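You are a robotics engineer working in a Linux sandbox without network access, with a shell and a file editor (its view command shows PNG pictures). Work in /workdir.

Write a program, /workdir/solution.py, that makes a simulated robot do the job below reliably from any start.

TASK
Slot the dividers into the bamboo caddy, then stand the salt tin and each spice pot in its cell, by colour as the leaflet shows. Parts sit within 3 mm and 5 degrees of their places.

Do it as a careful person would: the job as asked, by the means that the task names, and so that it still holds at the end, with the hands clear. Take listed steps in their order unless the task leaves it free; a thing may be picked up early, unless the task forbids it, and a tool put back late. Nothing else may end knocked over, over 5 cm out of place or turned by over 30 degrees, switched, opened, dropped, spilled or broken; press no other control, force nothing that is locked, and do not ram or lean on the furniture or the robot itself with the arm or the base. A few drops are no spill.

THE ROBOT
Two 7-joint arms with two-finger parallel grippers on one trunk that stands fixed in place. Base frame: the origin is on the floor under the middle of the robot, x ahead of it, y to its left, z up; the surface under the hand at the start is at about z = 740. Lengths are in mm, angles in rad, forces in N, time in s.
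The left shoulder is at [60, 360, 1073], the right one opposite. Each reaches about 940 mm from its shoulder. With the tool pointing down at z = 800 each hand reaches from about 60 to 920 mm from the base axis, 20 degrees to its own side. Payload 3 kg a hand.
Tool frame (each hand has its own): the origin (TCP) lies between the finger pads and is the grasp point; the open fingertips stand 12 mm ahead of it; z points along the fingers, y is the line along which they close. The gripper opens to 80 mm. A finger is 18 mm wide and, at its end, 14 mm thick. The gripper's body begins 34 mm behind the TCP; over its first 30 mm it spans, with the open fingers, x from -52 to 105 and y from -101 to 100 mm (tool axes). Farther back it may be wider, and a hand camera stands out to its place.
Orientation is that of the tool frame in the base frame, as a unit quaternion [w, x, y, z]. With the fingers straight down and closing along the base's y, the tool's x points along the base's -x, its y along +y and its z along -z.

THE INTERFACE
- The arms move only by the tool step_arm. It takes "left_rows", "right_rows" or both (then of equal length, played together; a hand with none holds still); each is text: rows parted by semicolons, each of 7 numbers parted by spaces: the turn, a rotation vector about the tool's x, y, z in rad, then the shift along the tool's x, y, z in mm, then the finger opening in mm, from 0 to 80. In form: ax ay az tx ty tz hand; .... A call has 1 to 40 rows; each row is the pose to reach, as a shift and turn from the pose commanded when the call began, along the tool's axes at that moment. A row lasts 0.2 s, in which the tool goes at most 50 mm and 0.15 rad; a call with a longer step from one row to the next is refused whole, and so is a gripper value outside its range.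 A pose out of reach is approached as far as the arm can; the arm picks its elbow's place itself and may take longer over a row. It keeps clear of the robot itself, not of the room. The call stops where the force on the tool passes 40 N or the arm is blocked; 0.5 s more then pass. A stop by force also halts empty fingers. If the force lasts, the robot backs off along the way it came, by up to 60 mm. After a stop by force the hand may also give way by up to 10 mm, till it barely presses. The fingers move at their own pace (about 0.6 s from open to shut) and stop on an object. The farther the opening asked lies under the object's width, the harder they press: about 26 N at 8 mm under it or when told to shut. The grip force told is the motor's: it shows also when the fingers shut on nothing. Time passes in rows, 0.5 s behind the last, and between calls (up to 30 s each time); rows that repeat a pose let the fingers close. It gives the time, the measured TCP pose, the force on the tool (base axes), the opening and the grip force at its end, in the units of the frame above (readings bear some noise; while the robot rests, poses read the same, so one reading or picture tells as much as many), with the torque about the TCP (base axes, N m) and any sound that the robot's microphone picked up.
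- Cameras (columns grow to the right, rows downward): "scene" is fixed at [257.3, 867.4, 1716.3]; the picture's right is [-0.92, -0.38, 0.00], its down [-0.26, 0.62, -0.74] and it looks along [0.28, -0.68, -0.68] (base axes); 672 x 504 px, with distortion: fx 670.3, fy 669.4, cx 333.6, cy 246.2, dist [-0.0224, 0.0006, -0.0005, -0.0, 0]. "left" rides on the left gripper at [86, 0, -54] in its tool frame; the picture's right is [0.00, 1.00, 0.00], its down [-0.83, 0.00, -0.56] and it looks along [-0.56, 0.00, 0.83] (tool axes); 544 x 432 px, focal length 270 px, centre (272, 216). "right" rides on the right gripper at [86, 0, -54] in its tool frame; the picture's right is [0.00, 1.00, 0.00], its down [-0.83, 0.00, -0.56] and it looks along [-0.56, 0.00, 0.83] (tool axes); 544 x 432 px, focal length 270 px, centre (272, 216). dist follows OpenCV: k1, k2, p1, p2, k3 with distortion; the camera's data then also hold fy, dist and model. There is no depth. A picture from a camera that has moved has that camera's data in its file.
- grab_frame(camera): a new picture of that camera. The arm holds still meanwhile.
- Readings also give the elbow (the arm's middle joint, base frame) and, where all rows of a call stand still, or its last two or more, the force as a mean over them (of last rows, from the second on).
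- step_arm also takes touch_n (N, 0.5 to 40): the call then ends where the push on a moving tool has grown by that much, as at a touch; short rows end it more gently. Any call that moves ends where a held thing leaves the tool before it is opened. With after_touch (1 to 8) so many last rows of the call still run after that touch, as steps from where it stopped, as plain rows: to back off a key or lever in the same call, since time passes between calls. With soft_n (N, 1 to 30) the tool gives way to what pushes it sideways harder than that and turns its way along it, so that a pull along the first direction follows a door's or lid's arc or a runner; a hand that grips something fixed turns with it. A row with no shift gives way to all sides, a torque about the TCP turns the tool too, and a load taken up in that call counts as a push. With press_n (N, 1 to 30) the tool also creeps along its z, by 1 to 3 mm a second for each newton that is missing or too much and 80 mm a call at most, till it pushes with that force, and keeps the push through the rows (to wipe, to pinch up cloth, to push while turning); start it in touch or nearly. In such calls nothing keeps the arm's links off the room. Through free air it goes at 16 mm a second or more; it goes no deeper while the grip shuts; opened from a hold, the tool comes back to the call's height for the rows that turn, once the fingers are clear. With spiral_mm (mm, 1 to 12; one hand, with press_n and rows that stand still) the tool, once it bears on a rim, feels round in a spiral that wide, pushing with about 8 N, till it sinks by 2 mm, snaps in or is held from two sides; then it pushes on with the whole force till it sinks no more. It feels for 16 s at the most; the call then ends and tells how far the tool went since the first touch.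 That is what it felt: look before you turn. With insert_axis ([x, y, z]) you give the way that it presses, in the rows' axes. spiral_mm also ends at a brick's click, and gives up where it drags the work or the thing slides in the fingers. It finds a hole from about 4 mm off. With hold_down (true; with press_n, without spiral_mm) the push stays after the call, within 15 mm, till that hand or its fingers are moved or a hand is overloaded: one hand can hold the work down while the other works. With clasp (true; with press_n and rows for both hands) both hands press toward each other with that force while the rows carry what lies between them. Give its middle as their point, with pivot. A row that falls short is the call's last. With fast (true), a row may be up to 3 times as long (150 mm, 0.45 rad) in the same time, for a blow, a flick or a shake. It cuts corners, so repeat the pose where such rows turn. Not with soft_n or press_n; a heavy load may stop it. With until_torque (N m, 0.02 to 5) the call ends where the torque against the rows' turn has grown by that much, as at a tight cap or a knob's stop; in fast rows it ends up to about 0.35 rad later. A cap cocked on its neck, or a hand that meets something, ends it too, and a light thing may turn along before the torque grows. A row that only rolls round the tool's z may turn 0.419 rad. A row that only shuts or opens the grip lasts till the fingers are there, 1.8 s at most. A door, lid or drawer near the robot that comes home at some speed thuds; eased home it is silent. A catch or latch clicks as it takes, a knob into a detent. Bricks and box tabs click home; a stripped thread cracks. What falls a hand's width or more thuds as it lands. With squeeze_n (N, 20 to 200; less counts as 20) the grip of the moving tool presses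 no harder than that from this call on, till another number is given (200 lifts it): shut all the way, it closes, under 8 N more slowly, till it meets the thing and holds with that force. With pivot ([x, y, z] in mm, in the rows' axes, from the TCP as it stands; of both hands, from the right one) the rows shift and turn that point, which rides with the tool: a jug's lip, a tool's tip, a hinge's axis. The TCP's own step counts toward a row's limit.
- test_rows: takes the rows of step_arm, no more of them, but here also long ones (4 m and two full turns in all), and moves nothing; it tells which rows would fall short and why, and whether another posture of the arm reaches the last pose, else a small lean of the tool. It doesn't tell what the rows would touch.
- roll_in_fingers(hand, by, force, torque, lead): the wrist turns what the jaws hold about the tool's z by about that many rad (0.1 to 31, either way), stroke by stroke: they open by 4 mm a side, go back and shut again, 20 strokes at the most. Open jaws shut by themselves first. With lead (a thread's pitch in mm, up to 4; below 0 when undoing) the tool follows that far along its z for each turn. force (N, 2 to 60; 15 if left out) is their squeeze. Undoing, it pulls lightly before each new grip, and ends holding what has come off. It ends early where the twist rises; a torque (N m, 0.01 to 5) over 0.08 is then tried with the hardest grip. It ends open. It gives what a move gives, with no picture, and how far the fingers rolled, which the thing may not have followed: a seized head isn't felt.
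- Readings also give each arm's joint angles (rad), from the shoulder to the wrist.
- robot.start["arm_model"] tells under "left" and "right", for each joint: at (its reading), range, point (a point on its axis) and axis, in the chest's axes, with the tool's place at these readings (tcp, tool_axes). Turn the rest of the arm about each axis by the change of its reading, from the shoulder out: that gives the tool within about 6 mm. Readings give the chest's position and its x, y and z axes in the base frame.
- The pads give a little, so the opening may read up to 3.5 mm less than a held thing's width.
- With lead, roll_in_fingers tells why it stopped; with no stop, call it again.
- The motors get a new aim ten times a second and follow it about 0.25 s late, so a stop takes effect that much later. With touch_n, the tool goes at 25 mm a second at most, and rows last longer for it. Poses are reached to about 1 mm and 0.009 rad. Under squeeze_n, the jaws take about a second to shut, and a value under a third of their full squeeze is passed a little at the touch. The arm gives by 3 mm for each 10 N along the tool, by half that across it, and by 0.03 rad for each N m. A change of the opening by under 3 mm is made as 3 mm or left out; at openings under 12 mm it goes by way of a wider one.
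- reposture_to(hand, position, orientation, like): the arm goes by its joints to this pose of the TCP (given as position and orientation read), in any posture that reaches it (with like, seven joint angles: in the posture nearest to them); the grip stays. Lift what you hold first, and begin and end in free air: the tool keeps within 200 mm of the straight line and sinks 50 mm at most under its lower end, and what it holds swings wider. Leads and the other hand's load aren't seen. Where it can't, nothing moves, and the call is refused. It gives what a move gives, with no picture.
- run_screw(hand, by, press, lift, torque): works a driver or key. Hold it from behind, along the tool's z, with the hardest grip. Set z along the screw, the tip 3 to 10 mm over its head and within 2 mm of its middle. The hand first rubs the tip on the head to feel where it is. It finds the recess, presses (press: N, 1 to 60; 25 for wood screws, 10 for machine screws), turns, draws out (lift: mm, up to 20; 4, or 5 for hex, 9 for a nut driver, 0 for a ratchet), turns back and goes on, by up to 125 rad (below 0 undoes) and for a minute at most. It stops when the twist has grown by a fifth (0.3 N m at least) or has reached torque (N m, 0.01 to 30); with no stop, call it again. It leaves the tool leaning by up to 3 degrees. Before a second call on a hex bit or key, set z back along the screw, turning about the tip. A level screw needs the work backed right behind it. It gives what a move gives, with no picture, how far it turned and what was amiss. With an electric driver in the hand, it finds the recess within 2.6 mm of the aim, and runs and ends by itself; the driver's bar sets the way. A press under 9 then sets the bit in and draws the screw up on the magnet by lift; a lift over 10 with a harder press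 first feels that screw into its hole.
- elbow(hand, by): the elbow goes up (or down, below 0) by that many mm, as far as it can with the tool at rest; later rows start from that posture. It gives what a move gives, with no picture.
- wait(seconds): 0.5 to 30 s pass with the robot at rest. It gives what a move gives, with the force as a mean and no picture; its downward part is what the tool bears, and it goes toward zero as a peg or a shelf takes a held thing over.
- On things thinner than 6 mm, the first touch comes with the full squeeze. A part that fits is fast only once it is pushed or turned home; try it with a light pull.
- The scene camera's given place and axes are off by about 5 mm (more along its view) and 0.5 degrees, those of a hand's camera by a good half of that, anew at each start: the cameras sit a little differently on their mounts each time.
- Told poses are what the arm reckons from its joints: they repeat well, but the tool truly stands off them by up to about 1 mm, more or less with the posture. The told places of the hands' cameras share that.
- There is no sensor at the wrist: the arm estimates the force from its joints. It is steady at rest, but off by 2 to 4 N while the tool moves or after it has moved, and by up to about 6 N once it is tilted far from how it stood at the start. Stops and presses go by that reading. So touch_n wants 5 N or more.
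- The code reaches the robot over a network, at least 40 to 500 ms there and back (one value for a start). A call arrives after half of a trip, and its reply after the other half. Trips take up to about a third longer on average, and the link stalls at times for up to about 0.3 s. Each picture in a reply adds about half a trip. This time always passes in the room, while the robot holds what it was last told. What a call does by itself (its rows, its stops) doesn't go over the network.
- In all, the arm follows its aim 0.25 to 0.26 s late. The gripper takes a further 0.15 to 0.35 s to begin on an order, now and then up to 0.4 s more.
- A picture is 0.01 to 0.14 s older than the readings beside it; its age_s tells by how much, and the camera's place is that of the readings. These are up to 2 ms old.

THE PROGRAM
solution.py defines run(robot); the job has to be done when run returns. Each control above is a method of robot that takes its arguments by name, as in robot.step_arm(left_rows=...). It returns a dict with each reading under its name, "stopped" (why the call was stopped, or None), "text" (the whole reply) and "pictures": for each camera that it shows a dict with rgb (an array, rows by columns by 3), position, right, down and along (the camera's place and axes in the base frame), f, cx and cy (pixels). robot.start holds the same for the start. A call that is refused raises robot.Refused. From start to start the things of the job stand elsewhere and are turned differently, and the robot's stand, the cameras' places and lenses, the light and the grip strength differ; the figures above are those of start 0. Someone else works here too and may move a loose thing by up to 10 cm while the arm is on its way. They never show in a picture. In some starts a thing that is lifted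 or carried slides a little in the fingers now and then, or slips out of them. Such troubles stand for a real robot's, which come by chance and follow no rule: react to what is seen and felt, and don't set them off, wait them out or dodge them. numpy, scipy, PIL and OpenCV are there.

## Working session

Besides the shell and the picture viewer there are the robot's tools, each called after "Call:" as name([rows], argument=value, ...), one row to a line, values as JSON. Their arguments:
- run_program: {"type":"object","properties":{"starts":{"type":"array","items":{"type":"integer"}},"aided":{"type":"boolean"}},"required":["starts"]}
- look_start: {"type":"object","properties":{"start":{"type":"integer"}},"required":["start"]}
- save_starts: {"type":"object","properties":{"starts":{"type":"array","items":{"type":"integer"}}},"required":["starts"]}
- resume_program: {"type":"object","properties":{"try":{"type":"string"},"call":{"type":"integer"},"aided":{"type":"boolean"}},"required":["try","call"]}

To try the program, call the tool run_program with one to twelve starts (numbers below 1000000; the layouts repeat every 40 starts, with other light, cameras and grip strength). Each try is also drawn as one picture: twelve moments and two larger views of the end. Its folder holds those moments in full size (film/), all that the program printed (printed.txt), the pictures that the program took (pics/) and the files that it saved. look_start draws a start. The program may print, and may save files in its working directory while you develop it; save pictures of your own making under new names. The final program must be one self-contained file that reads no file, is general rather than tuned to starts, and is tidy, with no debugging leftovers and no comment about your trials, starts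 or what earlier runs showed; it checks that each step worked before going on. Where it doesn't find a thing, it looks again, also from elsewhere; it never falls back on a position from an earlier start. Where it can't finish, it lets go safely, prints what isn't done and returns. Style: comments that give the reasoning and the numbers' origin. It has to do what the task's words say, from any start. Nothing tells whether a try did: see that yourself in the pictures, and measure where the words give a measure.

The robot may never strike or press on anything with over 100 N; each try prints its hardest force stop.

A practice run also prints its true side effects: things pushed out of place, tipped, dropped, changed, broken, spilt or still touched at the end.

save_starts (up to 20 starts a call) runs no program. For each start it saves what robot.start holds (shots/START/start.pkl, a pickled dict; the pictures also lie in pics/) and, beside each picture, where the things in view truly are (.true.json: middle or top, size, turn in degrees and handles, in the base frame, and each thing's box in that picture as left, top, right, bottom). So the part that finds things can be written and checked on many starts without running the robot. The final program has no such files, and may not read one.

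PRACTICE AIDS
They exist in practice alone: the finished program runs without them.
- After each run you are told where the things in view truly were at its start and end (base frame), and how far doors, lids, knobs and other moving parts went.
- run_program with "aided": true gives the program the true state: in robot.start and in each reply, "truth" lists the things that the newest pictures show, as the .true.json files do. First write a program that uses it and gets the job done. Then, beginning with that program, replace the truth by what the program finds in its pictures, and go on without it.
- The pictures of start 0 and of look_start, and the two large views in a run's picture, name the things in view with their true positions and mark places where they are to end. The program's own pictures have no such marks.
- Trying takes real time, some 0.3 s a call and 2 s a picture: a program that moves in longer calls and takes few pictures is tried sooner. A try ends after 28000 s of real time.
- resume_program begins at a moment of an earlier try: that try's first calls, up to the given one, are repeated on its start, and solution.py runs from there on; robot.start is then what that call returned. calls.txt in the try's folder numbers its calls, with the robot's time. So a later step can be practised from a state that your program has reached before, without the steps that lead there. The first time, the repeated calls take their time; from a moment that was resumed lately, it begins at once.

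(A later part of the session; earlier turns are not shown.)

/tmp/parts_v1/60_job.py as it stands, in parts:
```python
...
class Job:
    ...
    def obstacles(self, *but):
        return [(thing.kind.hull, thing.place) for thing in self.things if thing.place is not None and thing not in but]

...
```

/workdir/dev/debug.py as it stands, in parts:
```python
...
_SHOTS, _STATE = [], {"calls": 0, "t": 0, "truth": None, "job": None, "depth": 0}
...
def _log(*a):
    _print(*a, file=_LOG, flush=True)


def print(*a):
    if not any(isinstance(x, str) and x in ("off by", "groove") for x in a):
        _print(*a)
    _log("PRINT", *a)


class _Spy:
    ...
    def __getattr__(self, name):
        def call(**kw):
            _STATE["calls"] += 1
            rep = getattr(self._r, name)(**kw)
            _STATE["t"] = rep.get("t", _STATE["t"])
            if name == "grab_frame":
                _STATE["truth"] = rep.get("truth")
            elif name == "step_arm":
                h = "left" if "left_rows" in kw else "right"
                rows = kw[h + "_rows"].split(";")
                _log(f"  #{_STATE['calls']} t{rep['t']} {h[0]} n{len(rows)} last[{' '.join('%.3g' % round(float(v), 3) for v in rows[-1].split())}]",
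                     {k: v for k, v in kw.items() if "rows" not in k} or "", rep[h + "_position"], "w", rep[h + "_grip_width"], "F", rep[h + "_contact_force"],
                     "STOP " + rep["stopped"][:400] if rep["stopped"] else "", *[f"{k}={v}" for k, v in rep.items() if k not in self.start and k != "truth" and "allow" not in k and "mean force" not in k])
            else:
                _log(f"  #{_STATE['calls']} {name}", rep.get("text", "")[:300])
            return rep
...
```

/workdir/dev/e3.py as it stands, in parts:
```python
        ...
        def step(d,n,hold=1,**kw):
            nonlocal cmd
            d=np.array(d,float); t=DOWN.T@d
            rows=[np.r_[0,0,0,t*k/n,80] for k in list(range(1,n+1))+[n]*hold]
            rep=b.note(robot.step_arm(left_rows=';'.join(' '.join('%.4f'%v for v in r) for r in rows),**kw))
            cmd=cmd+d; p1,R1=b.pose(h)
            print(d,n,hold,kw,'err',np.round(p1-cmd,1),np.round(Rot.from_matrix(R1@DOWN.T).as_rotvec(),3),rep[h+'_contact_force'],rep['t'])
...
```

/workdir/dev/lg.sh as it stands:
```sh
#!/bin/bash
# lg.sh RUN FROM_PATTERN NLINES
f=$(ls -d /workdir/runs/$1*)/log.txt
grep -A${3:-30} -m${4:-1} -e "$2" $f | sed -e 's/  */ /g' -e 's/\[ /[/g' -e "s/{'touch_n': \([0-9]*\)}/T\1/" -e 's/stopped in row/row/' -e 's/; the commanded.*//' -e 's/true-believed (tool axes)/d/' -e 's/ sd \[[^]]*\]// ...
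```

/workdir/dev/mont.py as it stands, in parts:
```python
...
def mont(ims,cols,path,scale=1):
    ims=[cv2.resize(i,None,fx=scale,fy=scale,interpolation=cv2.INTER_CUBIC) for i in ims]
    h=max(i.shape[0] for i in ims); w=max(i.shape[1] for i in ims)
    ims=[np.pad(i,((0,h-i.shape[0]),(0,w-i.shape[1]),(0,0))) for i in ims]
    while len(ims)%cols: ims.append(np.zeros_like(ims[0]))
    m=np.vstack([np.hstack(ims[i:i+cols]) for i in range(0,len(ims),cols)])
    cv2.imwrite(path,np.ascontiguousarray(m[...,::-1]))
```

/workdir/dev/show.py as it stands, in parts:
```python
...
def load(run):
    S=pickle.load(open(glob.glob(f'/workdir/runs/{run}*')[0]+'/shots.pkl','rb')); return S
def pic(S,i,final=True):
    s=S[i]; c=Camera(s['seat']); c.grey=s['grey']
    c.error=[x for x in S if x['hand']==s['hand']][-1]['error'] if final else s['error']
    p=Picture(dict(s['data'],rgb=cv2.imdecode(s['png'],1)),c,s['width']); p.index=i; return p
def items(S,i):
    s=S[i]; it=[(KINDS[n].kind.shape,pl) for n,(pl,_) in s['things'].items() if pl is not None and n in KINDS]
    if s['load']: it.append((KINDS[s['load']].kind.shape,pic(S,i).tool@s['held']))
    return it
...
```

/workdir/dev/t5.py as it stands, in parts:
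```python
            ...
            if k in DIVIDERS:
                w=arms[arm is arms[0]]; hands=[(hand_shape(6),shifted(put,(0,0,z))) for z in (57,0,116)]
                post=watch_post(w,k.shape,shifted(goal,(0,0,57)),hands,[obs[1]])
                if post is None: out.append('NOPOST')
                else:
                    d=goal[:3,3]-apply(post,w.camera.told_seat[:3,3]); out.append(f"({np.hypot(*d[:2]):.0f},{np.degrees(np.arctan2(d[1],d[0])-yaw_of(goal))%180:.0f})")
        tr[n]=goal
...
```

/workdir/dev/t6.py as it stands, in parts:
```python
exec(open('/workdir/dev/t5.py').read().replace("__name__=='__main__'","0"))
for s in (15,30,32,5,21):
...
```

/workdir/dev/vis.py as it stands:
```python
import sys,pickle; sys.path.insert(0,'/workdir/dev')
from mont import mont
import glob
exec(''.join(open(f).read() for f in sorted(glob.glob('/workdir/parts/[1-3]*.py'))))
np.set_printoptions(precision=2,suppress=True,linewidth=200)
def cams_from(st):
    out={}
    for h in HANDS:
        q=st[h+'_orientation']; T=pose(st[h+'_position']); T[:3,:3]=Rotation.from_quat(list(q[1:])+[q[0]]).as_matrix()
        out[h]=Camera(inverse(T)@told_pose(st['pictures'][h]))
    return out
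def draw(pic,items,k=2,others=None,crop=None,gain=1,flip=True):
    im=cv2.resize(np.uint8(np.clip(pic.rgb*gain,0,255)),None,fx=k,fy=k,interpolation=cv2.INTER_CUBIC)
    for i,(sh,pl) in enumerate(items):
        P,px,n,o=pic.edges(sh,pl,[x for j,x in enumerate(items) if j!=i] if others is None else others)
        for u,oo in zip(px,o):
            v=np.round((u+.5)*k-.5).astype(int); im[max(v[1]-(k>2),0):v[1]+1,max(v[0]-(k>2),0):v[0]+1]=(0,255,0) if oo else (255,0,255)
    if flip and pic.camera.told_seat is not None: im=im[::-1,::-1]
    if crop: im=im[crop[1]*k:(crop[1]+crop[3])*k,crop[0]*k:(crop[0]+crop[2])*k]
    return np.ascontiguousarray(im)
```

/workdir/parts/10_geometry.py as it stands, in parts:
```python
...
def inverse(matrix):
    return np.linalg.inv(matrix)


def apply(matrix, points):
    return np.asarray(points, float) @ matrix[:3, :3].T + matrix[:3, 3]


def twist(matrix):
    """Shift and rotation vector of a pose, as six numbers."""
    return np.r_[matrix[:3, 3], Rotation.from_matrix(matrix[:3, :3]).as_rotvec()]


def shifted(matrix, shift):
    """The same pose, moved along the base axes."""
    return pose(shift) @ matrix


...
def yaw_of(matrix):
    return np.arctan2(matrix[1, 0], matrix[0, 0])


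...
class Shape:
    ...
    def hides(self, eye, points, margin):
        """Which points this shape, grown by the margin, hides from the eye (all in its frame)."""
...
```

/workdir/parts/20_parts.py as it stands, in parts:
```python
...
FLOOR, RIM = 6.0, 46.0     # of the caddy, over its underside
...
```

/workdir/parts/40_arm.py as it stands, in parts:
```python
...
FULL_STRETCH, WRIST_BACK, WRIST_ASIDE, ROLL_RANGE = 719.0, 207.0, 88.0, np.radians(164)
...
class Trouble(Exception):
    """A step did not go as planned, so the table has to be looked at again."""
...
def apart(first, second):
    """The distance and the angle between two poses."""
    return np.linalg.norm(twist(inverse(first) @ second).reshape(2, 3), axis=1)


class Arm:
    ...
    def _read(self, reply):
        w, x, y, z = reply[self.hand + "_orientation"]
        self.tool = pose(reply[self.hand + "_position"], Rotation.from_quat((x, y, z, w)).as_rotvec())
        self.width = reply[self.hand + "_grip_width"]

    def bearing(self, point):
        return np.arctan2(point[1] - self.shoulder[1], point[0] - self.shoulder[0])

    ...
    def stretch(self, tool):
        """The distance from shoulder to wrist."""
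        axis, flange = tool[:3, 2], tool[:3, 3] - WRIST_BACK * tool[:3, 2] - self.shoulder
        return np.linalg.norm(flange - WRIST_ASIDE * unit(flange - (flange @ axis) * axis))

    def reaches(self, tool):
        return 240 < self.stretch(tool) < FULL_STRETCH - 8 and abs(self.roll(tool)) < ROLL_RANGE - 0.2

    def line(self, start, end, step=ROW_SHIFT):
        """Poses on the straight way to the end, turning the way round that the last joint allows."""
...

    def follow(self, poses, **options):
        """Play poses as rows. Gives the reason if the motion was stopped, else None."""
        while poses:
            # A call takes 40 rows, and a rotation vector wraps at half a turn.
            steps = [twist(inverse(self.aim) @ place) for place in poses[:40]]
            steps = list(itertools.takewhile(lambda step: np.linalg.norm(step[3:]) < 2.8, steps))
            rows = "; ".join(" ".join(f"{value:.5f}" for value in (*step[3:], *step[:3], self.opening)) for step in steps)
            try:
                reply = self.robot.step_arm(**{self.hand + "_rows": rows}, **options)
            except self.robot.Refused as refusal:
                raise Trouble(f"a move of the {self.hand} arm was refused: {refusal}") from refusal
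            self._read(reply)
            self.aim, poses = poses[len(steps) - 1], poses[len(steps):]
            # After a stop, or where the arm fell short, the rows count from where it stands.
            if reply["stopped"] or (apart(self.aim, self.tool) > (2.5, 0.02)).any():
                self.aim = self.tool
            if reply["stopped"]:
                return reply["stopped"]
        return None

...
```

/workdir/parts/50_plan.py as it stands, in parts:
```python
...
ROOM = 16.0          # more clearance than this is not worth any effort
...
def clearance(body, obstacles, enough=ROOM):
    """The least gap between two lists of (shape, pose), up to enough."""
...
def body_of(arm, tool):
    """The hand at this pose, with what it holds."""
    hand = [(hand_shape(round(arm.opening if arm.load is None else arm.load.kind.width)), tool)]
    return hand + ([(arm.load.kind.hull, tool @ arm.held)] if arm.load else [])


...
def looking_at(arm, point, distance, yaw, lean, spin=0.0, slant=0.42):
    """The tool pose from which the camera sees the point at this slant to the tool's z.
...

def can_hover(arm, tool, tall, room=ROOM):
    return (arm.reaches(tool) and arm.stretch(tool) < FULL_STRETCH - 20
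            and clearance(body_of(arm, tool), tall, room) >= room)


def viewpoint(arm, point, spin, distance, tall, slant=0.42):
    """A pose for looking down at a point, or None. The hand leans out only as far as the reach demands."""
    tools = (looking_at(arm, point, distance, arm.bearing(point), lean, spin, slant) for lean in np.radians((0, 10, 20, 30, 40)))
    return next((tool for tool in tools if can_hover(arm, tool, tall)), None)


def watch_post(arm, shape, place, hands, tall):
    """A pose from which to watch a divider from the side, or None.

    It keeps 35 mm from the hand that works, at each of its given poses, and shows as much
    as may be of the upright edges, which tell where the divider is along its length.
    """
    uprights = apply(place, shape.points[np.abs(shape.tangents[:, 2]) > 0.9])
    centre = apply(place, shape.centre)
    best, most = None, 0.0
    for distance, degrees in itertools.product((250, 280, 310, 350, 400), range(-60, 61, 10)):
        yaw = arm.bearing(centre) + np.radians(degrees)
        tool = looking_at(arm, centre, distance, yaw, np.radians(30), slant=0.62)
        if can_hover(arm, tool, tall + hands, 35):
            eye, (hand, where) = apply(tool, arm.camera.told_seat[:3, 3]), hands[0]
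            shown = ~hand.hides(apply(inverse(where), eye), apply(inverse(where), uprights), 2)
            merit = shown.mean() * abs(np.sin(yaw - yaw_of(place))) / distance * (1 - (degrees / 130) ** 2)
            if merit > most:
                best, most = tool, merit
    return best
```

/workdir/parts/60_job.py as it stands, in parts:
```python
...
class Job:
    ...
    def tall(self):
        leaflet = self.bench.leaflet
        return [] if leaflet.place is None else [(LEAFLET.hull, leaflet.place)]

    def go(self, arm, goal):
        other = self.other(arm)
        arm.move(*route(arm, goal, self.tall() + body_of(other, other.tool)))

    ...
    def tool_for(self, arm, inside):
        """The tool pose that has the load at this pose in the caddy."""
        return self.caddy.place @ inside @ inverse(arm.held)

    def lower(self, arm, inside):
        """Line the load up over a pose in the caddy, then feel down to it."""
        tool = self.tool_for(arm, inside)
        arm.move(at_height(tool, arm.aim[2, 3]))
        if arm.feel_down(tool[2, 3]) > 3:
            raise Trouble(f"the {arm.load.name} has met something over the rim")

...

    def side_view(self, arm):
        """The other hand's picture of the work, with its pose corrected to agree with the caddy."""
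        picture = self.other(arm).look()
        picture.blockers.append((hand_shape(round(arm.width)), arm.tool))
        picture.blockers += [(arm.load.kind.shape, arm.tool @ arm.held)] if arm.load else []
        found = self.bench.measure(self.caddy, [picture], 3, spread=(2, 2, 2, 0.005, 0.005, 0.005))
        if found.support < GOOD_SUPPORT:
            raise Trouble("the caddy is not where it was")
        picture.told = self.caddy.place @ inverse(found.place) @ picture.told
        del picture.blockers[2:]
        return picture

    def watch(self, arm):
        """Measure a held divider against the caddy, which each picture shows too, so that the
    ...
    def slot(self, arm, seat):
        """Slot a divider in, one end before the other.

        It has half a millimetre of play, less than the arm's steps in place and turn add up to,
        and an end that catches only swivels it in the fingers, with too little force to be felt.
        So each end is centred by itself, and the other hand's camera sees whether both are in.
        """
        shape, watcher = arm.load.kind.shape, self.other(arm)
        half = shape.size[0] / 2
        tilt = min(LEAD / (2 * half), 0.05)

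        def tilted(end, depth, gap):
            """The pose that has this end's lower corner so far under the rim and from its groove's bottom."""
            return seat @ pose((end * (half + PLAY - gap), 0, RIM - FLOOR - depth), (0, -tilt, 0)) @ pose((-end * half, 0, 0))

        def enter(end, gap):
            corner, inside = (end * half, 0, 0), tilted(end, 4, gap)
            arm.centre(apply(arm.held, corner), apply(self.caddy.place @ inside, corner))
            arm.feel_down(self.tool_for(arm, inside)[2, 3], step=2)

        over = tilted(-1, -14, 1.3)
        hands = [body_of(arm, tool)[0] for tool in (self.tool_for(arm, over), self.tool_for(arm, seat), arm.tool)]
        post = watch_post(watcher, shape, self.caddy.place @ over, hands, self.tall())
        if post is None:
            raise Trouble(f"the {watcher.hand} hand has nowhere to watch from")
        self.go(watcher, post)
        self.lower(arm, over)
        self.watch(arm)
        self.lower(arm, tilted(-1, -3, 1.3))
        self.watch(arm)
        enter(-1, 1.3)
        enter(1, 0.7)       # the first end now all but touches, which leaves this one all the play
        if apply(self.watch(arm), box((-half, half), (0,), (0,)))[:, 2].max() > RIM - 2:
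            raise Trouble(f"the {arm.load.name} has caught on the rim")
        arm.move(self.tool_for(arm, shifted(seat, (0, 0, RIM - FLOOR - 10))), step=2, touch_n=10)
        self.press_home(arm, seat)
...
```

```bash
cd /workdir && for r in 011_start1 011_start2 011_start5; do echo == $r; grep -e ENDS -e "off by" -e Trying runs/$r/log.txt | sed -e 's/  */ /g' -e 's/\[ /[/g' -e 's/ENDS//' -e 's/PRINT//' | awk '{printf "%s", $0; if ($0 ~ /off by|Trying/) print ""}' | cut -c1-230; done
```

```text
== 011_start1
  [-119.55 -1.01 15.42 121.38 0.24 21.3 ] Trying again: the long divider has met something over the rim.
  [-119.04 -0.39 13.93 121.87 0.38 20.42]  [-119.62 -0.11 2.26 121.29 0.65 8.65]  [-120.45 -0.37 -10.03 120.47 -0.26 -3.76] long divider off by [-0.3 -0. 0. ] [0. -0.1 0. ] 0.85
  [-61.2 -0.7 14.95 59.7 -0.37 19.79]  [-60.18 0.17 2.86 60.66 0.59 8.98]  [-60.29 -0.45 -9.47 60.56 -0.08 -3.53] left cross divider off by [0. 0. 0.] [-0. 0.3 0. ] 0.95
  [-59.56 0.48 14.96 61.32 0.9 20.31]  [-58.62 -0.29 2.1 62.18 0.21 9.04]  [-60.19 -0.34 -10.27 60.6 0.18 -3.16] right cross divider off by [-0. 0. -0.1] [-0. -0.1 -0. ] 0.94
  [-30.22 0.19 14.84 33.23 0.2 17.41]  [-30.06 -0.17 3. 33.34 -0.16 6.69]  [-31.2 -0.25 -7.79 32.2 -0.25 -4.22] short divider off by [0.2 -0. 0.1] [-0. -0.1 -0. ] 1.0
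== 011_start2
  [120.12 -1.26 13.68 -120.78 0.16 20.43]  [120.08 -0.74 2.55 -120.86 -0.73 7.78]  [120.38 0.37 -8.79 -120.58 0.29 -4.18] long divider off by [-0.1 -0. -0.2] [-0. -0.1 0. ] 0.89
  [58.84 -0.11 13.46 -62.02 0.65 19.23]  [60.36 0.21 2.05 -60.5 -0.07 7.68]  [60.34 0.14 -9.77 -60.51 -0.13 -3.89] left cross divider off by [0. 0. 0.1] [-0. 0.1 0. ] 0.96
  [59.07 -0.12 14.53 -61.77 0.12 20.82]  [59.38 -0.34 2.47 -61.45 0. 8.74]  [60.42 -0.43 -9.97 -60.42 -0.07 -3.69] right cross divider off by [-0. 0. -0.1] [-0. 0.1 0. ] 0.87
  [-31.42 0.25 14.12 31.99 0.05 17.42]  [-30.35 -0.46 3.1 33.04 -0.15 6.77]  [-31.73 -0.44 -8.04 31.68 -0.25 -4.62] short divider off by [0.2 -0. -0. ] [0. 0.2 -0. ] 1.0
== 011_start5
  [118.85 0.03 16.38 -122.1 -0.42 21.27]  [119.74 0.48 3.67 -121.2 0.07 9.13]  [120.51 0.35 -10.08 -120.41 0.23 -3.8 ] long divider off by [-0.5 0. -0.4] [-0. -0.1 0. ] 0.91
  [-60.86 -1.2 15.53 59.91 -1.14 22.86]  [-59.11 -1.2 0.53 61.58 -0.97 9.11]  [-60.77 -0.69 -7.95 60.05 -0.69 -1.36] Trying again: the left cross divider has caught on the rim.
  [-60.85 -1.22 13.32 60.03 -1.21 18.82]  [-58.72 -1.4 -1.44 61.89 -1.28 8.17]  [-60.83 -0. -6.47 60.13 0.06 -3.45] left cross divider off by [0. -0. 0.1] [0. 0.1 0. ] 0.99
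  [58.48 -0.06 17.37 -62.42 -0.25 22.29]  [60.14 -0.04 3.5 -60.74 -0.31 8.96]  [60.05 0.33 -9.47 -60.82 0. -3.79] right cross divider off by [0. 0. -0.3] [-0. -0.1 -0. ] 0.68
  [-30.07 0.1 15.34 33.3 0.2 19.35]  [-29.42 0.23 1.62 32.96 0.53 13.51]  [-30.22 -0.34 -10.84 33. -0.12 -4.95] short divider off by [0.3 -0. 0.4] [0. 0.8 0. ] 1.0
```

```bash
cd /workdir && sed -i 's|ls -d /workdir/runs/$1\*|ls -d /workdir/runs/$1|' dev/lg.sh && sed -i "s|runs/{run}\*'|runs/{run}'|" dev/show.py && for r in 011_start8 011_start32 011_start1; do grep -m1 "out of reach" runs/$r/log.txt | sed 's/.*F \[/[/' | cut -c1-500; done; W=150 dev/lg.sh 011_start3 '^SLOT' 30 | sed -e 's/ w 6.[0-9]//' -e 's/ err .*//' -e "s/{'touch_n': /T/"; grep ENDS runs/011_start3/log.txt | sed -e 's/  */ /g' | paste - - - | sed 's/ENDS//g' | head -5
```

```text
[-0.7, -0.5, 0.0]  left hand out of reach, approached as far as the arm can=row 11 (row 11: the arm would meet the other arm; short by 4.0 mm and 0.0 rad)
[-1.0, 1.0, 0.2]  left hand out of reach, approached as far as the arm can=row 12 (row 12: the arm would meet the other arm; short by 6.0 mm and 0.0 rad)
[-0.9, 2.3, -0.4]  left hand out of reach, approached as far as the arm can=row 1 (row 1: the arm would meet the other arm; short by 3.0 mm and 0.0 rad)
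SLOT left 
 #32 t70.5 r n16 last[0.008 -0.524 0.029 -133 552 111 80] [482.7, 122.0, 948.6] w 79.9 F [0.3, 0.3, 3.1] 
 #33 t71.6 l n2 last[0 0.026 0 -0.263 -0.047 -0 0] [665.5, 87.1, 891.7] w 5.9 F [1.0, 0.7, -0.1] 
 #34 t74.7 l n12 last[0 0 0 -1.62 0.067 58.9 0] T7.0} [665.6, 87.0, 832.6] w 5.9 F [1.0, 0.3, 1.1] 
WATCH left
 #35 PIC 13 left held long divider: d [0.09 0.85 0.1 ] tilt 1
 fit caddy wood pics[13] S0.99 n299 moved [0.16 -0.04 -0.02] [0. -0. 0.01]
 #36 PIC 14 right 
 fit caddy wood pics[14] S0.94 n223 moved [0.58 0.43 0. ] [0.04 0.01 -0.02]
 fit long walnut pics[14] S0.80 n225 moved [-0.7 -0. 0.96] [0. 0.11 0. ]
 fit long None pics[14] S0.80 n225 moved [-0.7 -0. 0.96] [0. 0.11 0. ]
 fit long walnut pics[13] S1.00 n106 moved [0. -0.16 -0. ] [0. 0. 0.08]
 ENDS [119.96 0.37 15.61 -121. 0.63 19.78]
 #37 t77.0 l n2 last[-0 0.002 0.001 0.521 -0.246 0.015 0] [664.9, 87.4, 833.0] w 5.9 F [0.9, 0.4, -0.5] 
 #38 t78.3 l n3 last[0 -0 -0 -0.36 0.014 12.3 0] T7.0} [665.0, 87.5, 821.2] w 5.9 F [0.8, 0.3, -0.7] 
WATCH left
 #39 PIC 15 left held long divider: d [0.29 0.36 0.85] tilt 2
 fit caddy wood pics[15] S0.99 n288 moved [0.11 0.07 0.04] [-0. 0.02 -0.01]
 #40 PIC 16 right 
 fit caddy wood pics[16] S0.93 n195 moved [0.51 0.5 0.01] [0.06 0.04 -0.09]
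 fit long walnut pics[16] S0.69 n192 moved [0.32 -0. -0.7 ] [0. -0.23 0. ]
 fit long None pics[16] S0.68 n191 moved [0.31 -0. -0.64] [0. -0.2 0. ]
 fit long walnut pics[15] S1.00 n108 moved [0. 0.01 0. ] [-0. 0. 0.01]
 ENDS [118.83 -0.46 2.34 -122.07 -0.21 9.16]
 #41 t80.4 l n2 last[0 -0 -0 -0.519 0.479 -0.016 0] [665.5, 86.8, 821.2] w 5.9 F [0.3, 0.3, -0.7] 
 #42 t81.9 l n4 last[0 -0 -0 -0.194 0.008 6.61 0] T7.0} [665.6, 86.8, 819.5] w 5.9 F [0.5, 0.4, -0.3] left hand out of reach, approached as
 #43 t83.0 l n2 last[-0 0 -0 -0.629 -0.525 -0.017 0] [665.6, 86.8, 819.6] w 5.9 F [0.4, 0.6, -0.3] 
 #44 t84.2 l n2 last[-0 0 -0 -0.629 -0.525 -0.017 0] [665.6, 86.8, 819.6] w 5.9 F [0.4, 0.5, -0.2] 
 #45 t85.3 l n2 last[-0 0 -0 -0.629 -0.525 -0.017 0] [665.6, 86.8, 819.6] w 5.9 F [0.6, 0.6, -0.3] 
 #46 t86.4 l n2 last[-0 0 -0 -0.629 -0.525 -0.017 0] [665.6, 86.8, 819.6] w 5.9 F [0.5, 0.6, -0.5] 
 #47 t87.5 l n2 last[-0 0 -0 -0.629 -0.525 -0.017 0] [665.6, 86.8, 819.6] w 5.9 F [0.4, 0.6, -0.3] 
  [ 119.96 0.37 15.61 -121. 0.63 19.78]	  [ 118.83 -0.46 2.34 -122.07 -0.21 9.16]	  [ 119.67 0.19 0.95 -121.24 0.49 7.41]
  [ 119.61 -0.17 15.31 -121.34 0.11 20.25]	  [ 119.45 -0.07 4.12 -121.48 0.18 9.65]	  [ 120.94 -0.21 4.14 -120. 0.04 9.52]
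  [ 119.36 -0.77 14.12 -121.55 -0.58 20.56]	  [ 119.13 -0.85 2.22 -121.78 -0.61 9.01]	  [ 120.83 0.43 -0.35 -120.08 0.63 6.44]
  [ 120.24 -1.31 15.56 -120.72 -0.85 19.63]	  [ 119.94 -1.44 3.59 -121.02 -0.96 7.86]	  [ 119.89 -0.1 0.12 -121.07 0.33 4.39]
  [ 119.97 0.19 14.94 -120.96 -0.77 20.58]	  [ 119.85 0.01 2.31 -121.07 -0.88 8.55]	  [ 120.83 0.7 1.67 -120.09 -0.25 7.74]
```

```bash
cd /workdir && grep -e "fit cross" -e "fit short" -e "meet the other" runs/011_start5/log.txt | sed -e 's/  */ /g' -e 's/ err .*//' -e 's/\[ /[/g' | grep -v "\[0. -\?0.[0-9]* -\?0. \] \[-\?0. -\?0. " | cut -c1-100 | head -40
```

```text
 fit cross walnut pics[0, 1, 2, 3] S0.90 n494 moved [-1.7 0.26 -0.11] [-0.05 0.01 -0.05]
 fit cross walnut pics[0, 1, 2, 3] S0.82 n523 moved [-1.22 0.6 -0.12] [-0.02 0.02 -0.06]
 fit cross None pics[0, 1, 2, 3] S0.82 n523 moved [-1.22 0.6 -0.12] [-0.02 0.02 -0.06]
 fit short walnut pics[0, 1, 2, 3] S0.71 n330 moved [-2.43 0.43 -0.21] [-0.01 0.01 -0.12]
 fit short None pics[0, 1, 2, 3] S0.71 n330 moved [-2.43 0.43 -0.21] [-0.01 0.01 -0.12]
 fit cross walnut pics[21] S0.98 n130 moved [-1. 0.22 0.02] [-0.02 -0. -0.1 ]
 fit cross walnut pics[25] S0.65 n71 moved [-0.7 -0. 1.91] [0. -0.64 -0. ]
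 fit cross None pics[25] S0.62 n68 moved [-0.58 -0. 1.91] [0. -0.65 0. ]
 fit cross walnut pics[27] S0.64 n42 moved [0.72 0. -1.15] [0. -1.07 0. ]
 fit cross None pics[27] S0.59 n42 moved [0.83 0. -1.31] [0. -1.24 0. ]
 fit cross walnut pics[26] S0.96 n90 moved [-0. 0.03 0. ] [-0. 0. 0.05]
 fit cross walnut pics[29] S0.82 n41 moved [-0.07 0. 1.87] [-0. 0.95 0. ]
 fit cross None pics[29] S0.82 n41 moved [-0.08 0. 1.86] [-0. 0.96 0. ]
 fit cross walnut pics[28] S0.99 n81 moved [-0. -0.03 -0. ] [-0. -0. -0.03]
 fit cross walnut pics[33] S0.80 n86 moved [-0.59 -0. -0.83] [-0. 0.21 -0. ]
 fit cross None pics[33] S0.80 n86 moved [-0.59 -0. -0.83] [-0. 0.21 -0. ]
 fit cross walnut pics[35] S0.58 n45 moved [0.83 0. -2.75] [0. -1.63 0. ]
 fit cross None pics[35] S0.58 n45 moved [0.83 0. -2.76] [0. -1.63 0. ]
 fit cross walnut pics[35] S0.62 n48 moved [0.93 0. -2.4 ] [0. -1.96 0. ]
 fit cross None pics[35] S0.58 n45 moved [0.83 0. -2.77] [0. -1.62 0. ]
 fit cross walnut pics[34] S0.98 n84 moved [0. -0. 0.] [-0. 0. 0.02]
 fit cross walnut pics[37] S0.80 n41 moved [-0.9 0. 1.9] [-0. 3.13 0. ]
 fit cross None pics[37] S0.80 n40 moved [-0.32 0. 3.09] [-0. 1.91 0. ]
 fit cross walnut pics[36] S1.00 n86 moved [-0. 0.01 -0. ] [-0. -0. -0.01]
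 fit cross walnut pics[39] S0.99 n79 moved [0. -0. 0.07] [0.01 0.11 0. ]
 fit cross walnut pics[40] S1.00 n100 moved [-0.96 -0.33 0.04] [-0. -0. 0.02]
 fit cross walnut pics[44] S0.80 n96 moved [1.27 0. 2.28] [0. 0.34 -0. ]
 fit cross None pics[44] S0.80 n96 moved [1.27 0. 2.28] [0. 0.34 -0. ]
 fit cross walnut pics[46] S0.82 n83 moved [-0.35 -0. -0.06] [0. -0.32 -0. ]
 fit cross None pics[46] S0.83 n84 moved [-0.38 -0. -0.06] [0. -0.31 -0. ]
 fit cross walnut pics[45] S0.94 n88 moved [-0. -0. -0.] [0. 0. 0.01]
 fit cross walnut pics[48] S0.83 n53 moved [0.02 -0. -0. ] [0. -0.12 -0. ]
 fit cross None pics[48] S0.83 n53 moved [0.02 -0. -0. ] [0. -0.12 -0. ]
 fit cross walnut pics[50] S0.68 n54 moved [0. 0. -0.33] [-0. -0.13 -0. ]
 fit cross None pics[50] S0.66 n53 moved [0. 0. -0.34] [-0. -0.15 -0. ]
 fit short walnut pics[51] S0.99 n138 moved [-1.07 -1.03 0.28] [-0. -0.01 0.32]
 fit short walnut pics[51] S0.87 n122 moved [1.07 1.07 0.22] [0. 0.01 0.28]
 fit short walnut pics[52] S0.92 n102 moved [-0.14 0.75 0.03] [-0.01 -0. -0.21]
 fit short walnut pics[56] S0.77 n62 moved [0.73 0. 1.48] [0. -0.7 -0. ]
 fit short None pics[56] S0.73 n61 moved [-1.08 0. 1.32] [0. 0.15 0. ]
```

```bash
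cd /workdir && cat > dev/t8.py <<'E'
exec(open('/workdir/dev/show.py').read().split("if __name__")[0])
ims=[]
for run,i in (('011_start5',25),('011_start5',27),('011_start5',29),('011_start5',58),('011_start3',16),('011_start2',18)):
    S=load(run); p=pic(S,i)
    ims.append(draw(p,[],3,crop=(142,130,260,150),gain=1.2))
mont(ims,2,'/workdir/pics/m.png')
E
python dev/t8.py
```

```text
(no output)
```

View /workdir/pics/m.png

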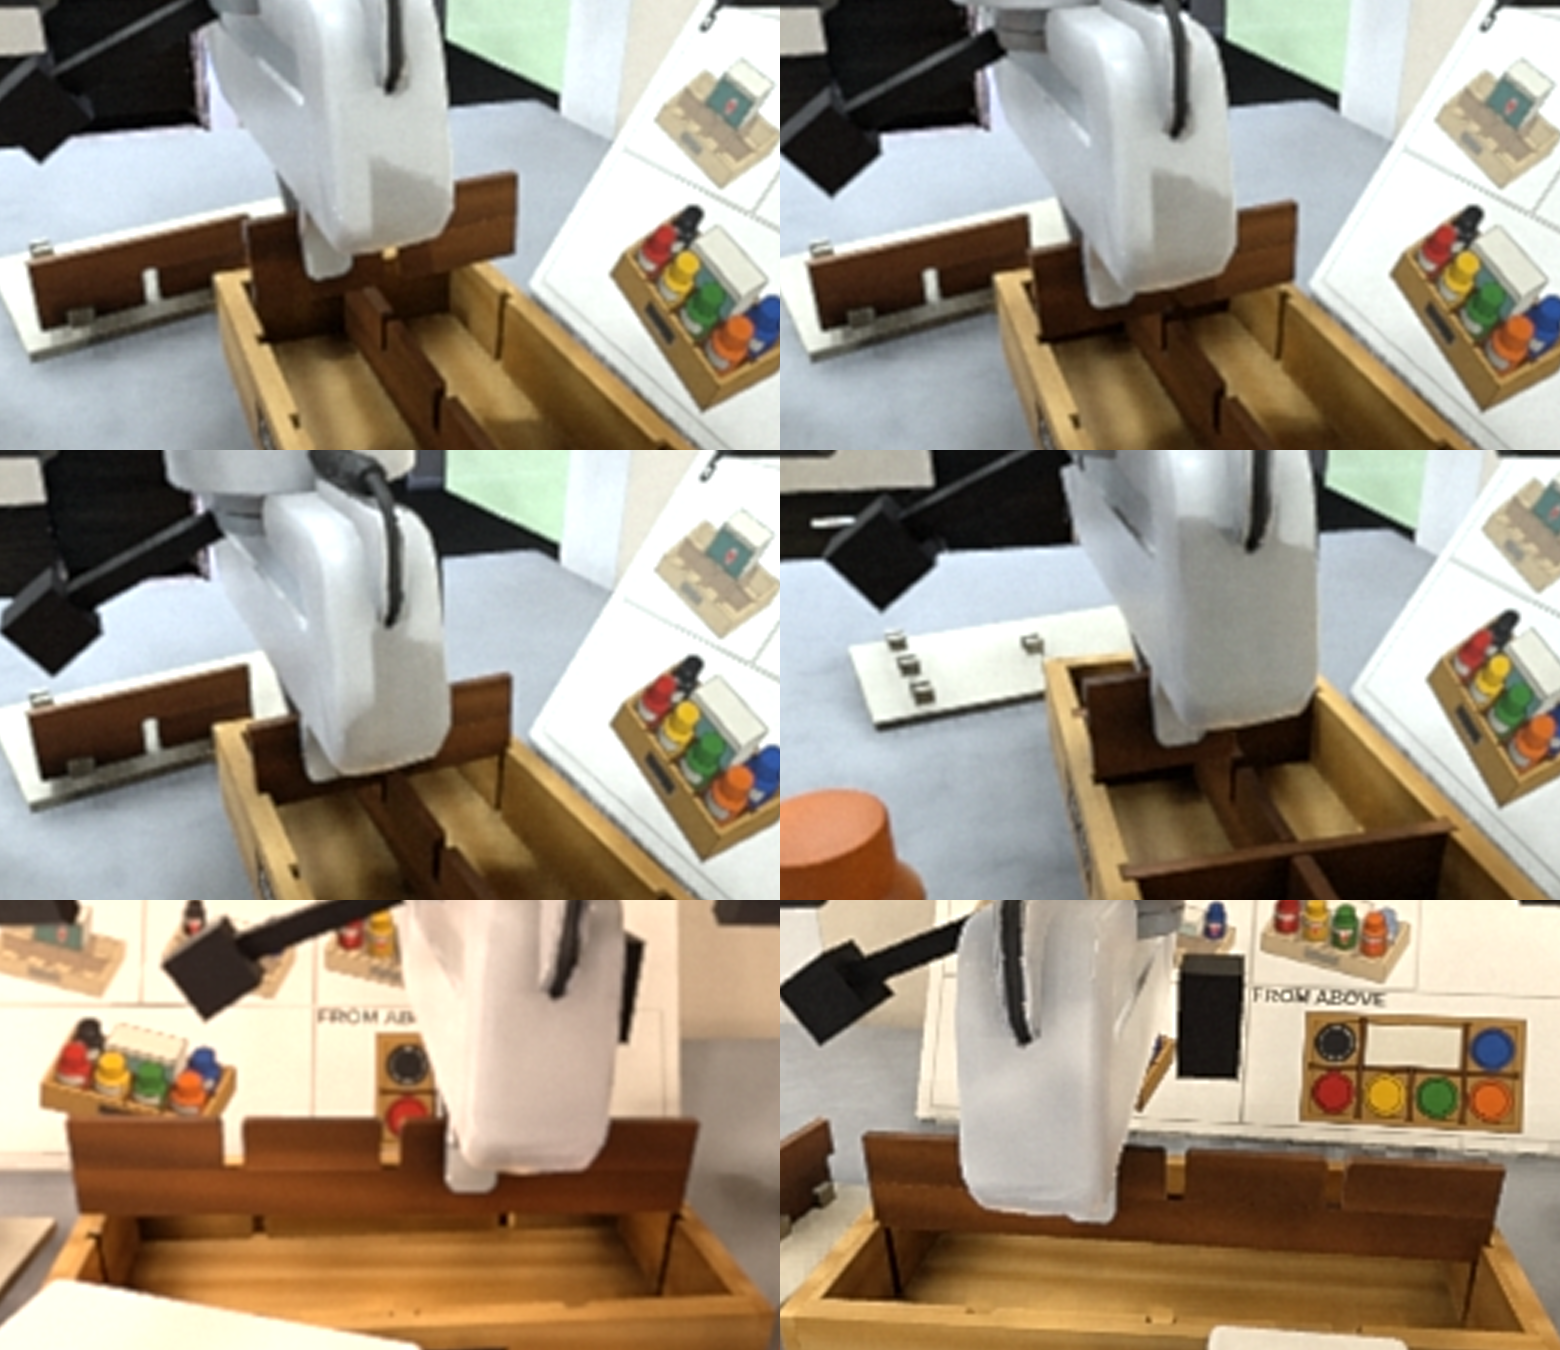

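```bash
cd /workdir && cat > dev/ed.py <<'E'
def sub(f,a,b):
    f='/workdir/parts/'+f if '/' not in f else f
    s=open(f).read(); assert s.count(a)==1,(f,s.count(a),a); open(f,'w').write(s.replace(a,b))
def between(f,a,z,b):
    f='/workdir/parts/'+f if '/' not in f else f
    s=open(f).read(); i=s.index(a); j=s.index(z,i+1) if z else len(s); open(f,'w').write(s[:i]+b+s[j:])
E
python - <<'E'
exec(open('/workdir/dev/ed.py').read())
between('50_plan.py','def watch_post(',None,'''def watch_post(arm, shape, place, hands, room, tall, low):
    """A pose from which to watch a divider from the side, or None.

    It lies as low as is safe, to see under the hand that works, and leaves that hand so much
    room at each of its given poses. It shows as much as may be of the upright edges, which
    tell where the divider is along its length; the low things on the table may hide them.
    """
    uprights = apply(place, shape.points[np.abs(shape.tangents[:, 2]) > 0.9])
    centre = apply(place, shape.centre)
    posts = []
    for distance, degrees in itertools.product(range(230, 451, 20), range(-60, 61, 10)):
        yaw = arm.bearing(centre) + np.radians(degrees)
        tool = looking_at(arm, centre, distance, yaw, np.radians(45), slant=0.7)
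        eye, shown = apply(tool, arm.camera.told_seat[:3, 3]), np.ones(len(uprights), bool)
        for other, where in hands[:1] + low:
            shown &= ~other.hides(apply(inverse(where), eye), apply(inverse(where), uprights), 2)
        posts.append((shown.mean() * np.sin(yaw - yaw_of(place)) ** 2 / distance * (1 - (degrees / 130) ** 2), tool))
    posts.sort(key=lambda post: -post[0])
    return next((tool for _, tool in posts
                 if clearance(body_of(arm, tool), hands, room) >= room and can_hover(arm, tool, tall)), None)
''')
between('50_plan.py','def can_hover(','def viewpoint','''def can_hover(arm, tool, tall):
    return arm.reaches(tool) and arm.stretch(tool) < FULL_STRETCH - 20 and clearance(body_of(arm, tool), tall) >= ROOM


''')
sub('40_arm.py','''    def follow(self, poses, **options):''','''    def rows(self, poses):
        steps = (twist(inverse(self.aim) @ place) for place in poses)
        text = "; ".join(" ".join(f"{value:.5f}" for value in (*step[3:], *step[:3], self.opening)) for step in steps)
        return {self.hand + "_rows": text}

    def meets_other(self, goal):
        """Whether the robot would hold this arm back from the other on the straight way to the goal."""
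        return "other arm" in self.robot.test_rows(**self.rows(self.line(self.aim, goal, 20)))["text"]

    def follow(self, poses, **options):''')
between('40_arm.py','''            steps = [twist(inverse(self.aim)''','''            # After a stop''','''            batch = list(itertools.takewhile(lambda place: apart(self.aim, place)[1] < 2.8, poses[:40]))
            try:
                reply = self.robot.step_arm(**self.rows(batch), **options)
            except self.robot.Refused as refusal:
                raise Trouble(f"a move of the {self.hand} arm was refused: {refusal}") from refusal
            self._read(reply)
            self.aim, poses = batch[-1], poses[len(batch):]
''')
between('60_job.py','''        over = tilted(-1, -14, 1.3)''','''        self.watch(arm)''','''        self.post_watcher(arm, seat)
        self.lower(arm, tilted(-1, -14, 1.3))
''')
sub('60_job.py','''shape, watcher = arm.load.kind.shape, self.other(arm)
        half = shape.size[0] / 2''','''half = arm.load.kind.shape.size[0] / 2''')
sub('60_job.py','''    def side_view(self, arm):''','''    def post_watcher(self, arm, seat):
        """Bring the other hand to where it sees the divider go in, and is not in this hand's way."""
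        watcher, over = self.other(arm), shifted(seat, (0, 0, RIM - FLOOR))
        hands = [body_of(arm, tool)[0] for tool in (self.tool_for(arm, over), self.tool_for(arm, seat), arm.tool)]
        for room in (60, 85, 110):       # the robot keeps its hands about 50 mm apart
            post = watch_post(watcher, arm.load.kind.shape, self.caddy.place @ over, hands, room, self.tall(), self.bench.obstacles())
            if post is not None:
                self.go(watcher, post)
                if not arm.meets_other(shifted(self.tool_for(arm, seat), (0, 0, -10))):
                    return
        raise Trouble(f"the {watcher.hand} hand has nowhere to watch from")

    def side_view(self, arm):''')
sub('/workdir/dev/t5.py',"hands,[obs[1]])","hands,60,[obs[1]],obs)")
sub('/workdir/dev/t5.py',"shifted(goal,(0,0,57))","shifted(goal,(0,0,40))")
sub('/workdir/dev/t5.py',"for z in (57,0,116)","for z in (40,0,116)")
sub('/workdir/dev/t5.py','''({np.hypot(*d[:2]):.0f},''','''({np.hypot(*d[:2]):.0f},{746-d[2]:.0f},''')
sub('/workdir/dev/debug.py','''_log(f"  #{_STATE['calls']} {name}", rep.get("text", "")[:300])''','''_log(f"  #{_STATE['calls']} {name}", rep.get("text", "")[:300].replace("\\n", " | "))''')
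sub('/workdir/dev/debug.py','''*[f"{k}={v}" for k, v in rep.items() if k not in self.start and k != "truth" and "allow" not in k and "mean force" not in k]''','''*[f"{k[:22]}={v}" for k, v in rep.items() if k not in self.start and k != "truth" and "allow" not in k and "mean force" not in k]''')
E
./build.sh && python dev/t5.py | cut -c1-100 | awk 'NR<5 || /NOPOST/ || /\(4[0-9][0-9],/'
```

```text
1573 lines
0 1.9s lo l0 (309,878,82) cr l0 (309,878,76) cr l0 (309,878,78) sh l0 (309,878,73) se l0 pe l0 ju r0
1 1.6s lo l0 (309,878,97) cr l0 (309,878,73) cr l0 (309,878,81) sh l0 (309,878,76) se r0 pe l0 ju l0
2 1.7s lo l0 (309,878,95) cr l0 (309,878,79) cr l0 (309,878,81) sh l10 (309,878,76) se l0 pe l0 ju l
3 1.5s lo l0 (309,878,96) cr l0 (309,878,80) cr l20 (309,878,82) sh l10 (309,878,78) se l0 pe l0 ju 
```

```bash
cd /workdir && cat > dev/t8.py <<'E'
import json,glob,collections,numpy as np
D=collections.defaultdict(list)
for s in range(40):
    seen={}
    for c in ['scene','left','right']:
        for t in json.load(open(f'shots/{s}/pics/000_{c}.true.json'))['things']: seen[t['name']]=t
    cy=seen['bamboo caddy']['centre'][1]
    for n,t in seen.items(): D[n].append((*t['centre'][:2],t['foot_top_z'][1],max(t['size'][:2]),t['centre'][1]-cy))
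for n,v in D.items():
    v=np.array(v)
    if v[:,2].max()>830: print(n,len(v),'x',v[:,0].min(),v[:,0].max(),'y',v[:,1].min(),v[:,1].max(),'top',v[:,2].max(),'size',v[:,3].max(),'dy',v[:,4].max())
E
python dev/t8.py
```

```text
leaflet 6 x 892.0 987.0 y -109.0 154.0 top 1005.0 size 420.0 dy 81.0
```

Call:
run_program(starts=[3,5,8,32], aided=true)

```text
start 3: the program ran to its end; ended at 265 s after 155 calls; force stops 0; side effects: none; picture: runs/012_start3/film.png
truly, at the start (base frame, mm): bamboo caddy middle [664.0, 116.0, 763.0], turned -88.0 degrees; long divider middle [626.0, 397.0, 768.0], turned -4.0 degrees; cross divider middle [573.0, 356.0, 768.0], turned -4.0 degrees; cross divider middle [570.0, 311.0, 768.0], turned -4.0 degrees; short divider middle [705.0, 324.0, 768.0], turned -4.0 degrees; paprika pot middle [610.0, -186.0, 783.0], turned -66.0 degrees; turmeric pot middle [744.0, -122.0, 783.0], turned 2.0 degrees; oregano pot middle [799.0, -219.0, 783.0], turned 20.0 degrees; cumin pot middle [536.0, 1.0, 783.0], turned -103.0 degrees; pepper pot middle [627.0, -98.0, 783.0], turned -129.0 degrees; juniper pot middle [384.0, -2.0, 783.0], turned -106.0 degrees; sea salt tin middle [537.0, 171.0, 781.0], turned -108.0 degrees; divider holder middle [623.0, 352.0, 749.0], turned -94.0 degrees; pulp strainer middle [595.0, -330.0, 755.0], turned -90.0 degrees; spouted juice bowl middle [716.0, -421.0, 762.0], turned -102.0 degrees; leaflet middle [892.0, 154.0, 873.0], turned -92.0 degrees
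truly, at the end (base frame, mm): bamboo caddy middle [664.0, 115.0, 763.0], turned -88.0 degrees; long divider middle [665.0, 115.0, 766.0], turned -88.0 degrees; cross divider middle [667.0, 55.0, 766.0], turned 2.0 degrees; cross divider middle [662.0, 175.0, 766.0], turned 2.0 degrees; short divider middle [637.0, 114.0, 766.0], turned 2.0 degrees; paprika pot middle [610.0, -186.0, 783.0], turned -66.0 degrees; turmeric pot middle [744.0, -122.0, 783.0], turned 2.0 degrees; oregano pot middle [799.0, -219.0, 783.0], turned 20.0 degrees; cumin pot middle [536.0, 1.0, 783.0], turned -103.0 degrees; pepper pot middle [627.0, -98.0, 783.0], turned -129.0 degrees; juniper pot middle [384.0, -2.0, 783.0], turned -106.0 degrees; sea salt tin middle [537.0, 171.0, 781.0], turned -108.0 degrees; drip dish middle [555.0, -475.0, 749.0], turned -90.0 degrees; pulp strainer middle [595.0, -330.0, 755.0], turned -90.0 degrees; divider holder middle [623.0, 351.0, 749.0], turned -94.0 degrees
not done: []
[155 calls, 55 pictures, robot 264.4 s, real 647 s]

start 5: the program ran to its end; ended at 302 s after 179 calls; force stops 0; side effects: none; picture: runs/012_start5/film.png
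truly, at the start (base frame, mm): bamboo caddy middle [781.0, 8.0, 763.0], turned -89.0 degrees; long divider middle [708.0, 287.0, 768.0], turned 14.0 degrees; cross divider middle [670.0, 232.0, 768.0], turned 14.0 degrees; cross divider middle [681.0, 188.0, 768.0], turned 14.0 degrees; short divider middle [805.0, 242.0, 768.0], turned 14.0 degrees; paprika pot middle [646.0, -283.0, 783.0], turned 140.0 degrees; turmeric pot middle [786.0, -183.0, 783.0], turned -105.0 degrees; oregano pot middle [773.0, -324.0, 783.0], turned 49.0 degrees; cumin pot middle [638.0, -68.0, 783.0], turned 52.0 degrees; pepper pot middle [685.0, -195.0, 783.0], turned -67.0 degrees; juniper pot middle [475.0, -47.0, 783.0], turned -83.0 degrees; sea salt tin middle [475.0, 49.0, 781.0], turned 22.0 degrees; divider holder middle [719.0, 244.0, 749.0], turned -76.0 degrees; pulp strainer middle [645.0, -430.0, 755.0], turned -90.0 degrees
truly, at the end (base frame, mm): bamboo caddy middle [782.0, 8.0, 763.0], turned -89.0 degrees; long divider middle [783.0, 8.0, 766.0], turned 91.0 degrees; cross divider middle [781.0, 68.0, 766.0], turned 1.0 degrees; cross divider middle [784.0, -52.0, 766.0], turned -179.0 degrees; short divider middle [754.0, 8.0, 766.0], turned 1.0 degrees; paprika pot middle [646.0, -283.0, 783.0], turned 140.0 degrees; turmeric pot middle [786.0, -183.0, 783.0], turned -105.0 degrees; oregano pot middle [773.0, -324.0, 783.0], turned 49.0 degrees; cumin pot middle [638.0, -68.0, 783.0], turned 52.0 degrees; pepper pot middle [685.0, -195.0, 783.0], turned -67.0 degrees; juniper pot middle [475.0, -47.0, 783.0], turned -83.0 degrees; sea salt tin middle [475.0, 49.0, 781.0], turned 22.0 degrees; pulp strainer middle [645.0, -430.0, 755.0], turned -90.0 degrees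; drip dish middle [605.0, -575.0, 749.0], turned -90.0 degrees
Trying again: the left cross divider has caught on the rim.
not done: []
[179 calls, 63 pictures, robot 302.0 s, real 757 s]

start 8: the program ran to its end; ended at 310 s after 162 calls; force stops 0; side effects: none; picture: runs/012_start8/film.png
truly, at the start (base frame, mm): bamboo caddy middle [757.0, 177.0, 763.0], turned -84.0 degrees; long divider middle [674.0, 480.0, 768.0], turned -29.0 degrees; cross divider middle [609.0, 465.0, 768.0], turned -29.0 degrees; cross divider middle [587.0, 426.0, 768.0], turned -29.0 degrees; short divider middle [714.0, 381.0, 768.0], turned -29.0 degrees; paprika pot middle [742.0, -114.0, 783.0], turned -102.0 degrees; turmeric pot middle [819.0, -43.0, 783.0], turned -101.0 degrees; oregano pot middle [837.0, -181.0, 783.0], turned 144.0 degrees; cumin pot middle [623.0, 175.0, 783.0], turned 155.0 degrees; pepper pot middle [658.0, -39.0, 783.0], turned -91.0 degrees; juniper pot middle [570.0, -118.0, 783.0], turned -147.0 degrees; sea salt tin middle [463.0, 232.0, 781.0], turned -18.0 degrees; divider holder middle [652.0, 441.0, 749.0], turned -119.0 degrees; pulp strainer middle [645.0, -280.0, 755.0], turned -90.0 degrees; drip dish middle [605.0, -425.0, 749.0], turned -90.0 degrees; spouted juice bowl middle [766.0, -371.0, 762.0], turned -102.0 degrees
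truly, at the end (base frame, mm): bamboo caddy middle [757.0, 177.0, 763.0], turned -84.0 degrees; long divider middle [757.0, 177.0, 766.0], turned -84.0 degrees; cross divider middle [764.0, 117.0, 766.0], turned 6.0 degrees; cross divider middle [751.0, 236.0, 766.0], turned 6.0 degrees; short divider middle [729.0, 174.0, 766.0], turned 6.0 degrees; paprika pot middle [742.0, -114.0, 783.0], turned -102.0 degrees; turmeric pot middle [819.0, -43.0, 783.0], turned -101.0 degrees; oregano pot middle [837.0, -181.0, 783.0], turned 144.0 degrees; cumin pot middle [623.0, 175.0, 783.0], turned 155.0 degrees; pepper pot middle [658.0, -39.0, 783.0], turned -91.0 degrees; juniper pot middle [570.0, -118.0, 783.0], turned -147.0 degrees; sea salt tin middle [463.0, 232.0, 781.0], turned -18.0 degrees; drip dish middle [605.0, -425.0, 749.0], turned -90.0 degrees; divider holder middle [653.0, 442.0, 749.0], turned -119.0 degrees
Trying again: the left arm did not arrive: stopped in row 4 (left hand): the held thing left the tool; the commanded pose is now the measured one.
not done: []
[162 calls, 59 pictures, robot 310.1 s, real 731 s]

start 32: the program ran to its end; ended at 295 s after 161 calls; force stops 0; side effects: none; picture: runs/012_start32/film.png
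truly, at the start (base frame, mm): bamboo caddy middle [811.0, 19.0, 763.0], turned -86.0 degrees; long divider middle [767.0, 321.0, 768.0], turned -2.0 degrees; cross divider middle [716.0, 277.0, 768.0], turned -2.0 degrees; cross divider middle [715.0, 232.0, 768.0], turned -2.0 degrees; short divider middle [849.0, 251.0, 768.0], turned -2.0 degrees; paprika pot middle [628.0, -317.0, 783.0], turned 5.0 degrees; turmeric pot middle [840.0, -170.0, 783.0], turned -20.0 degrees; oregano pot middle [816.0, -359.0, 783.0], turned -79.0 degrees; cumin pot middle [539.0, 19.0, 783.0], turned 156.0 degrees; pepper pot middle [730.0, -201.0, 783.0], turned -88.0 degrees; juniper pot middle [611.0, -183.0, 783.0], turned -178.0 degrees; sea salt tin middle [606.0, 113.0, 781.0], turned -165.0 degrees; divider holder middle [766.0, 276.0, 749.0], turned -92.0 degrees; pulp strainer middle [695.0, -430.0, 755.0], turned -90.0 degrees; drip dish middle [655.0, -575.0, 749.0], turned -90.0 degrees
truly, at the end (base frame, mm): bamboo caddy middle [810.0, 18.0, 763.0], turned -86.0 degrees; long divider middle [810.0, 18.0, 766.0], turned -86.0 degrees; cross divider middle [814.0, -42.0, 766.0], turned 4.0 degrees; cross divider middle [806.0, 78.0, 766.0], turned -176.0 degrees; short divider middle [782.0, 16.0, 766.0], turned 4.0 degrees; paprika pot middle [628.0, -317.0, 783.0], turned 5.0 degrees; turmeric pot middle [840.0, -170.0, 783.0], turned -20.0 degrees; oregano pot middle [816.0, -359.0, 783.0], turned -79.0 degrees; cumin pot middle [539.0, 19.0, 783.0], turned 156.0 degrees; pepper pot middle [730.0, -201.0, 783.0], turned -88.0 degrees; juniper pot middle [611.0, -183.0, 783.0], turned -178.0 degrees; sea salt tin middle [606.0, 113.0, 781.0], turned -165.0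 degrees
not done: []
[161 calls, 55 pictures, robot 294.6 s, real 713 s]
```

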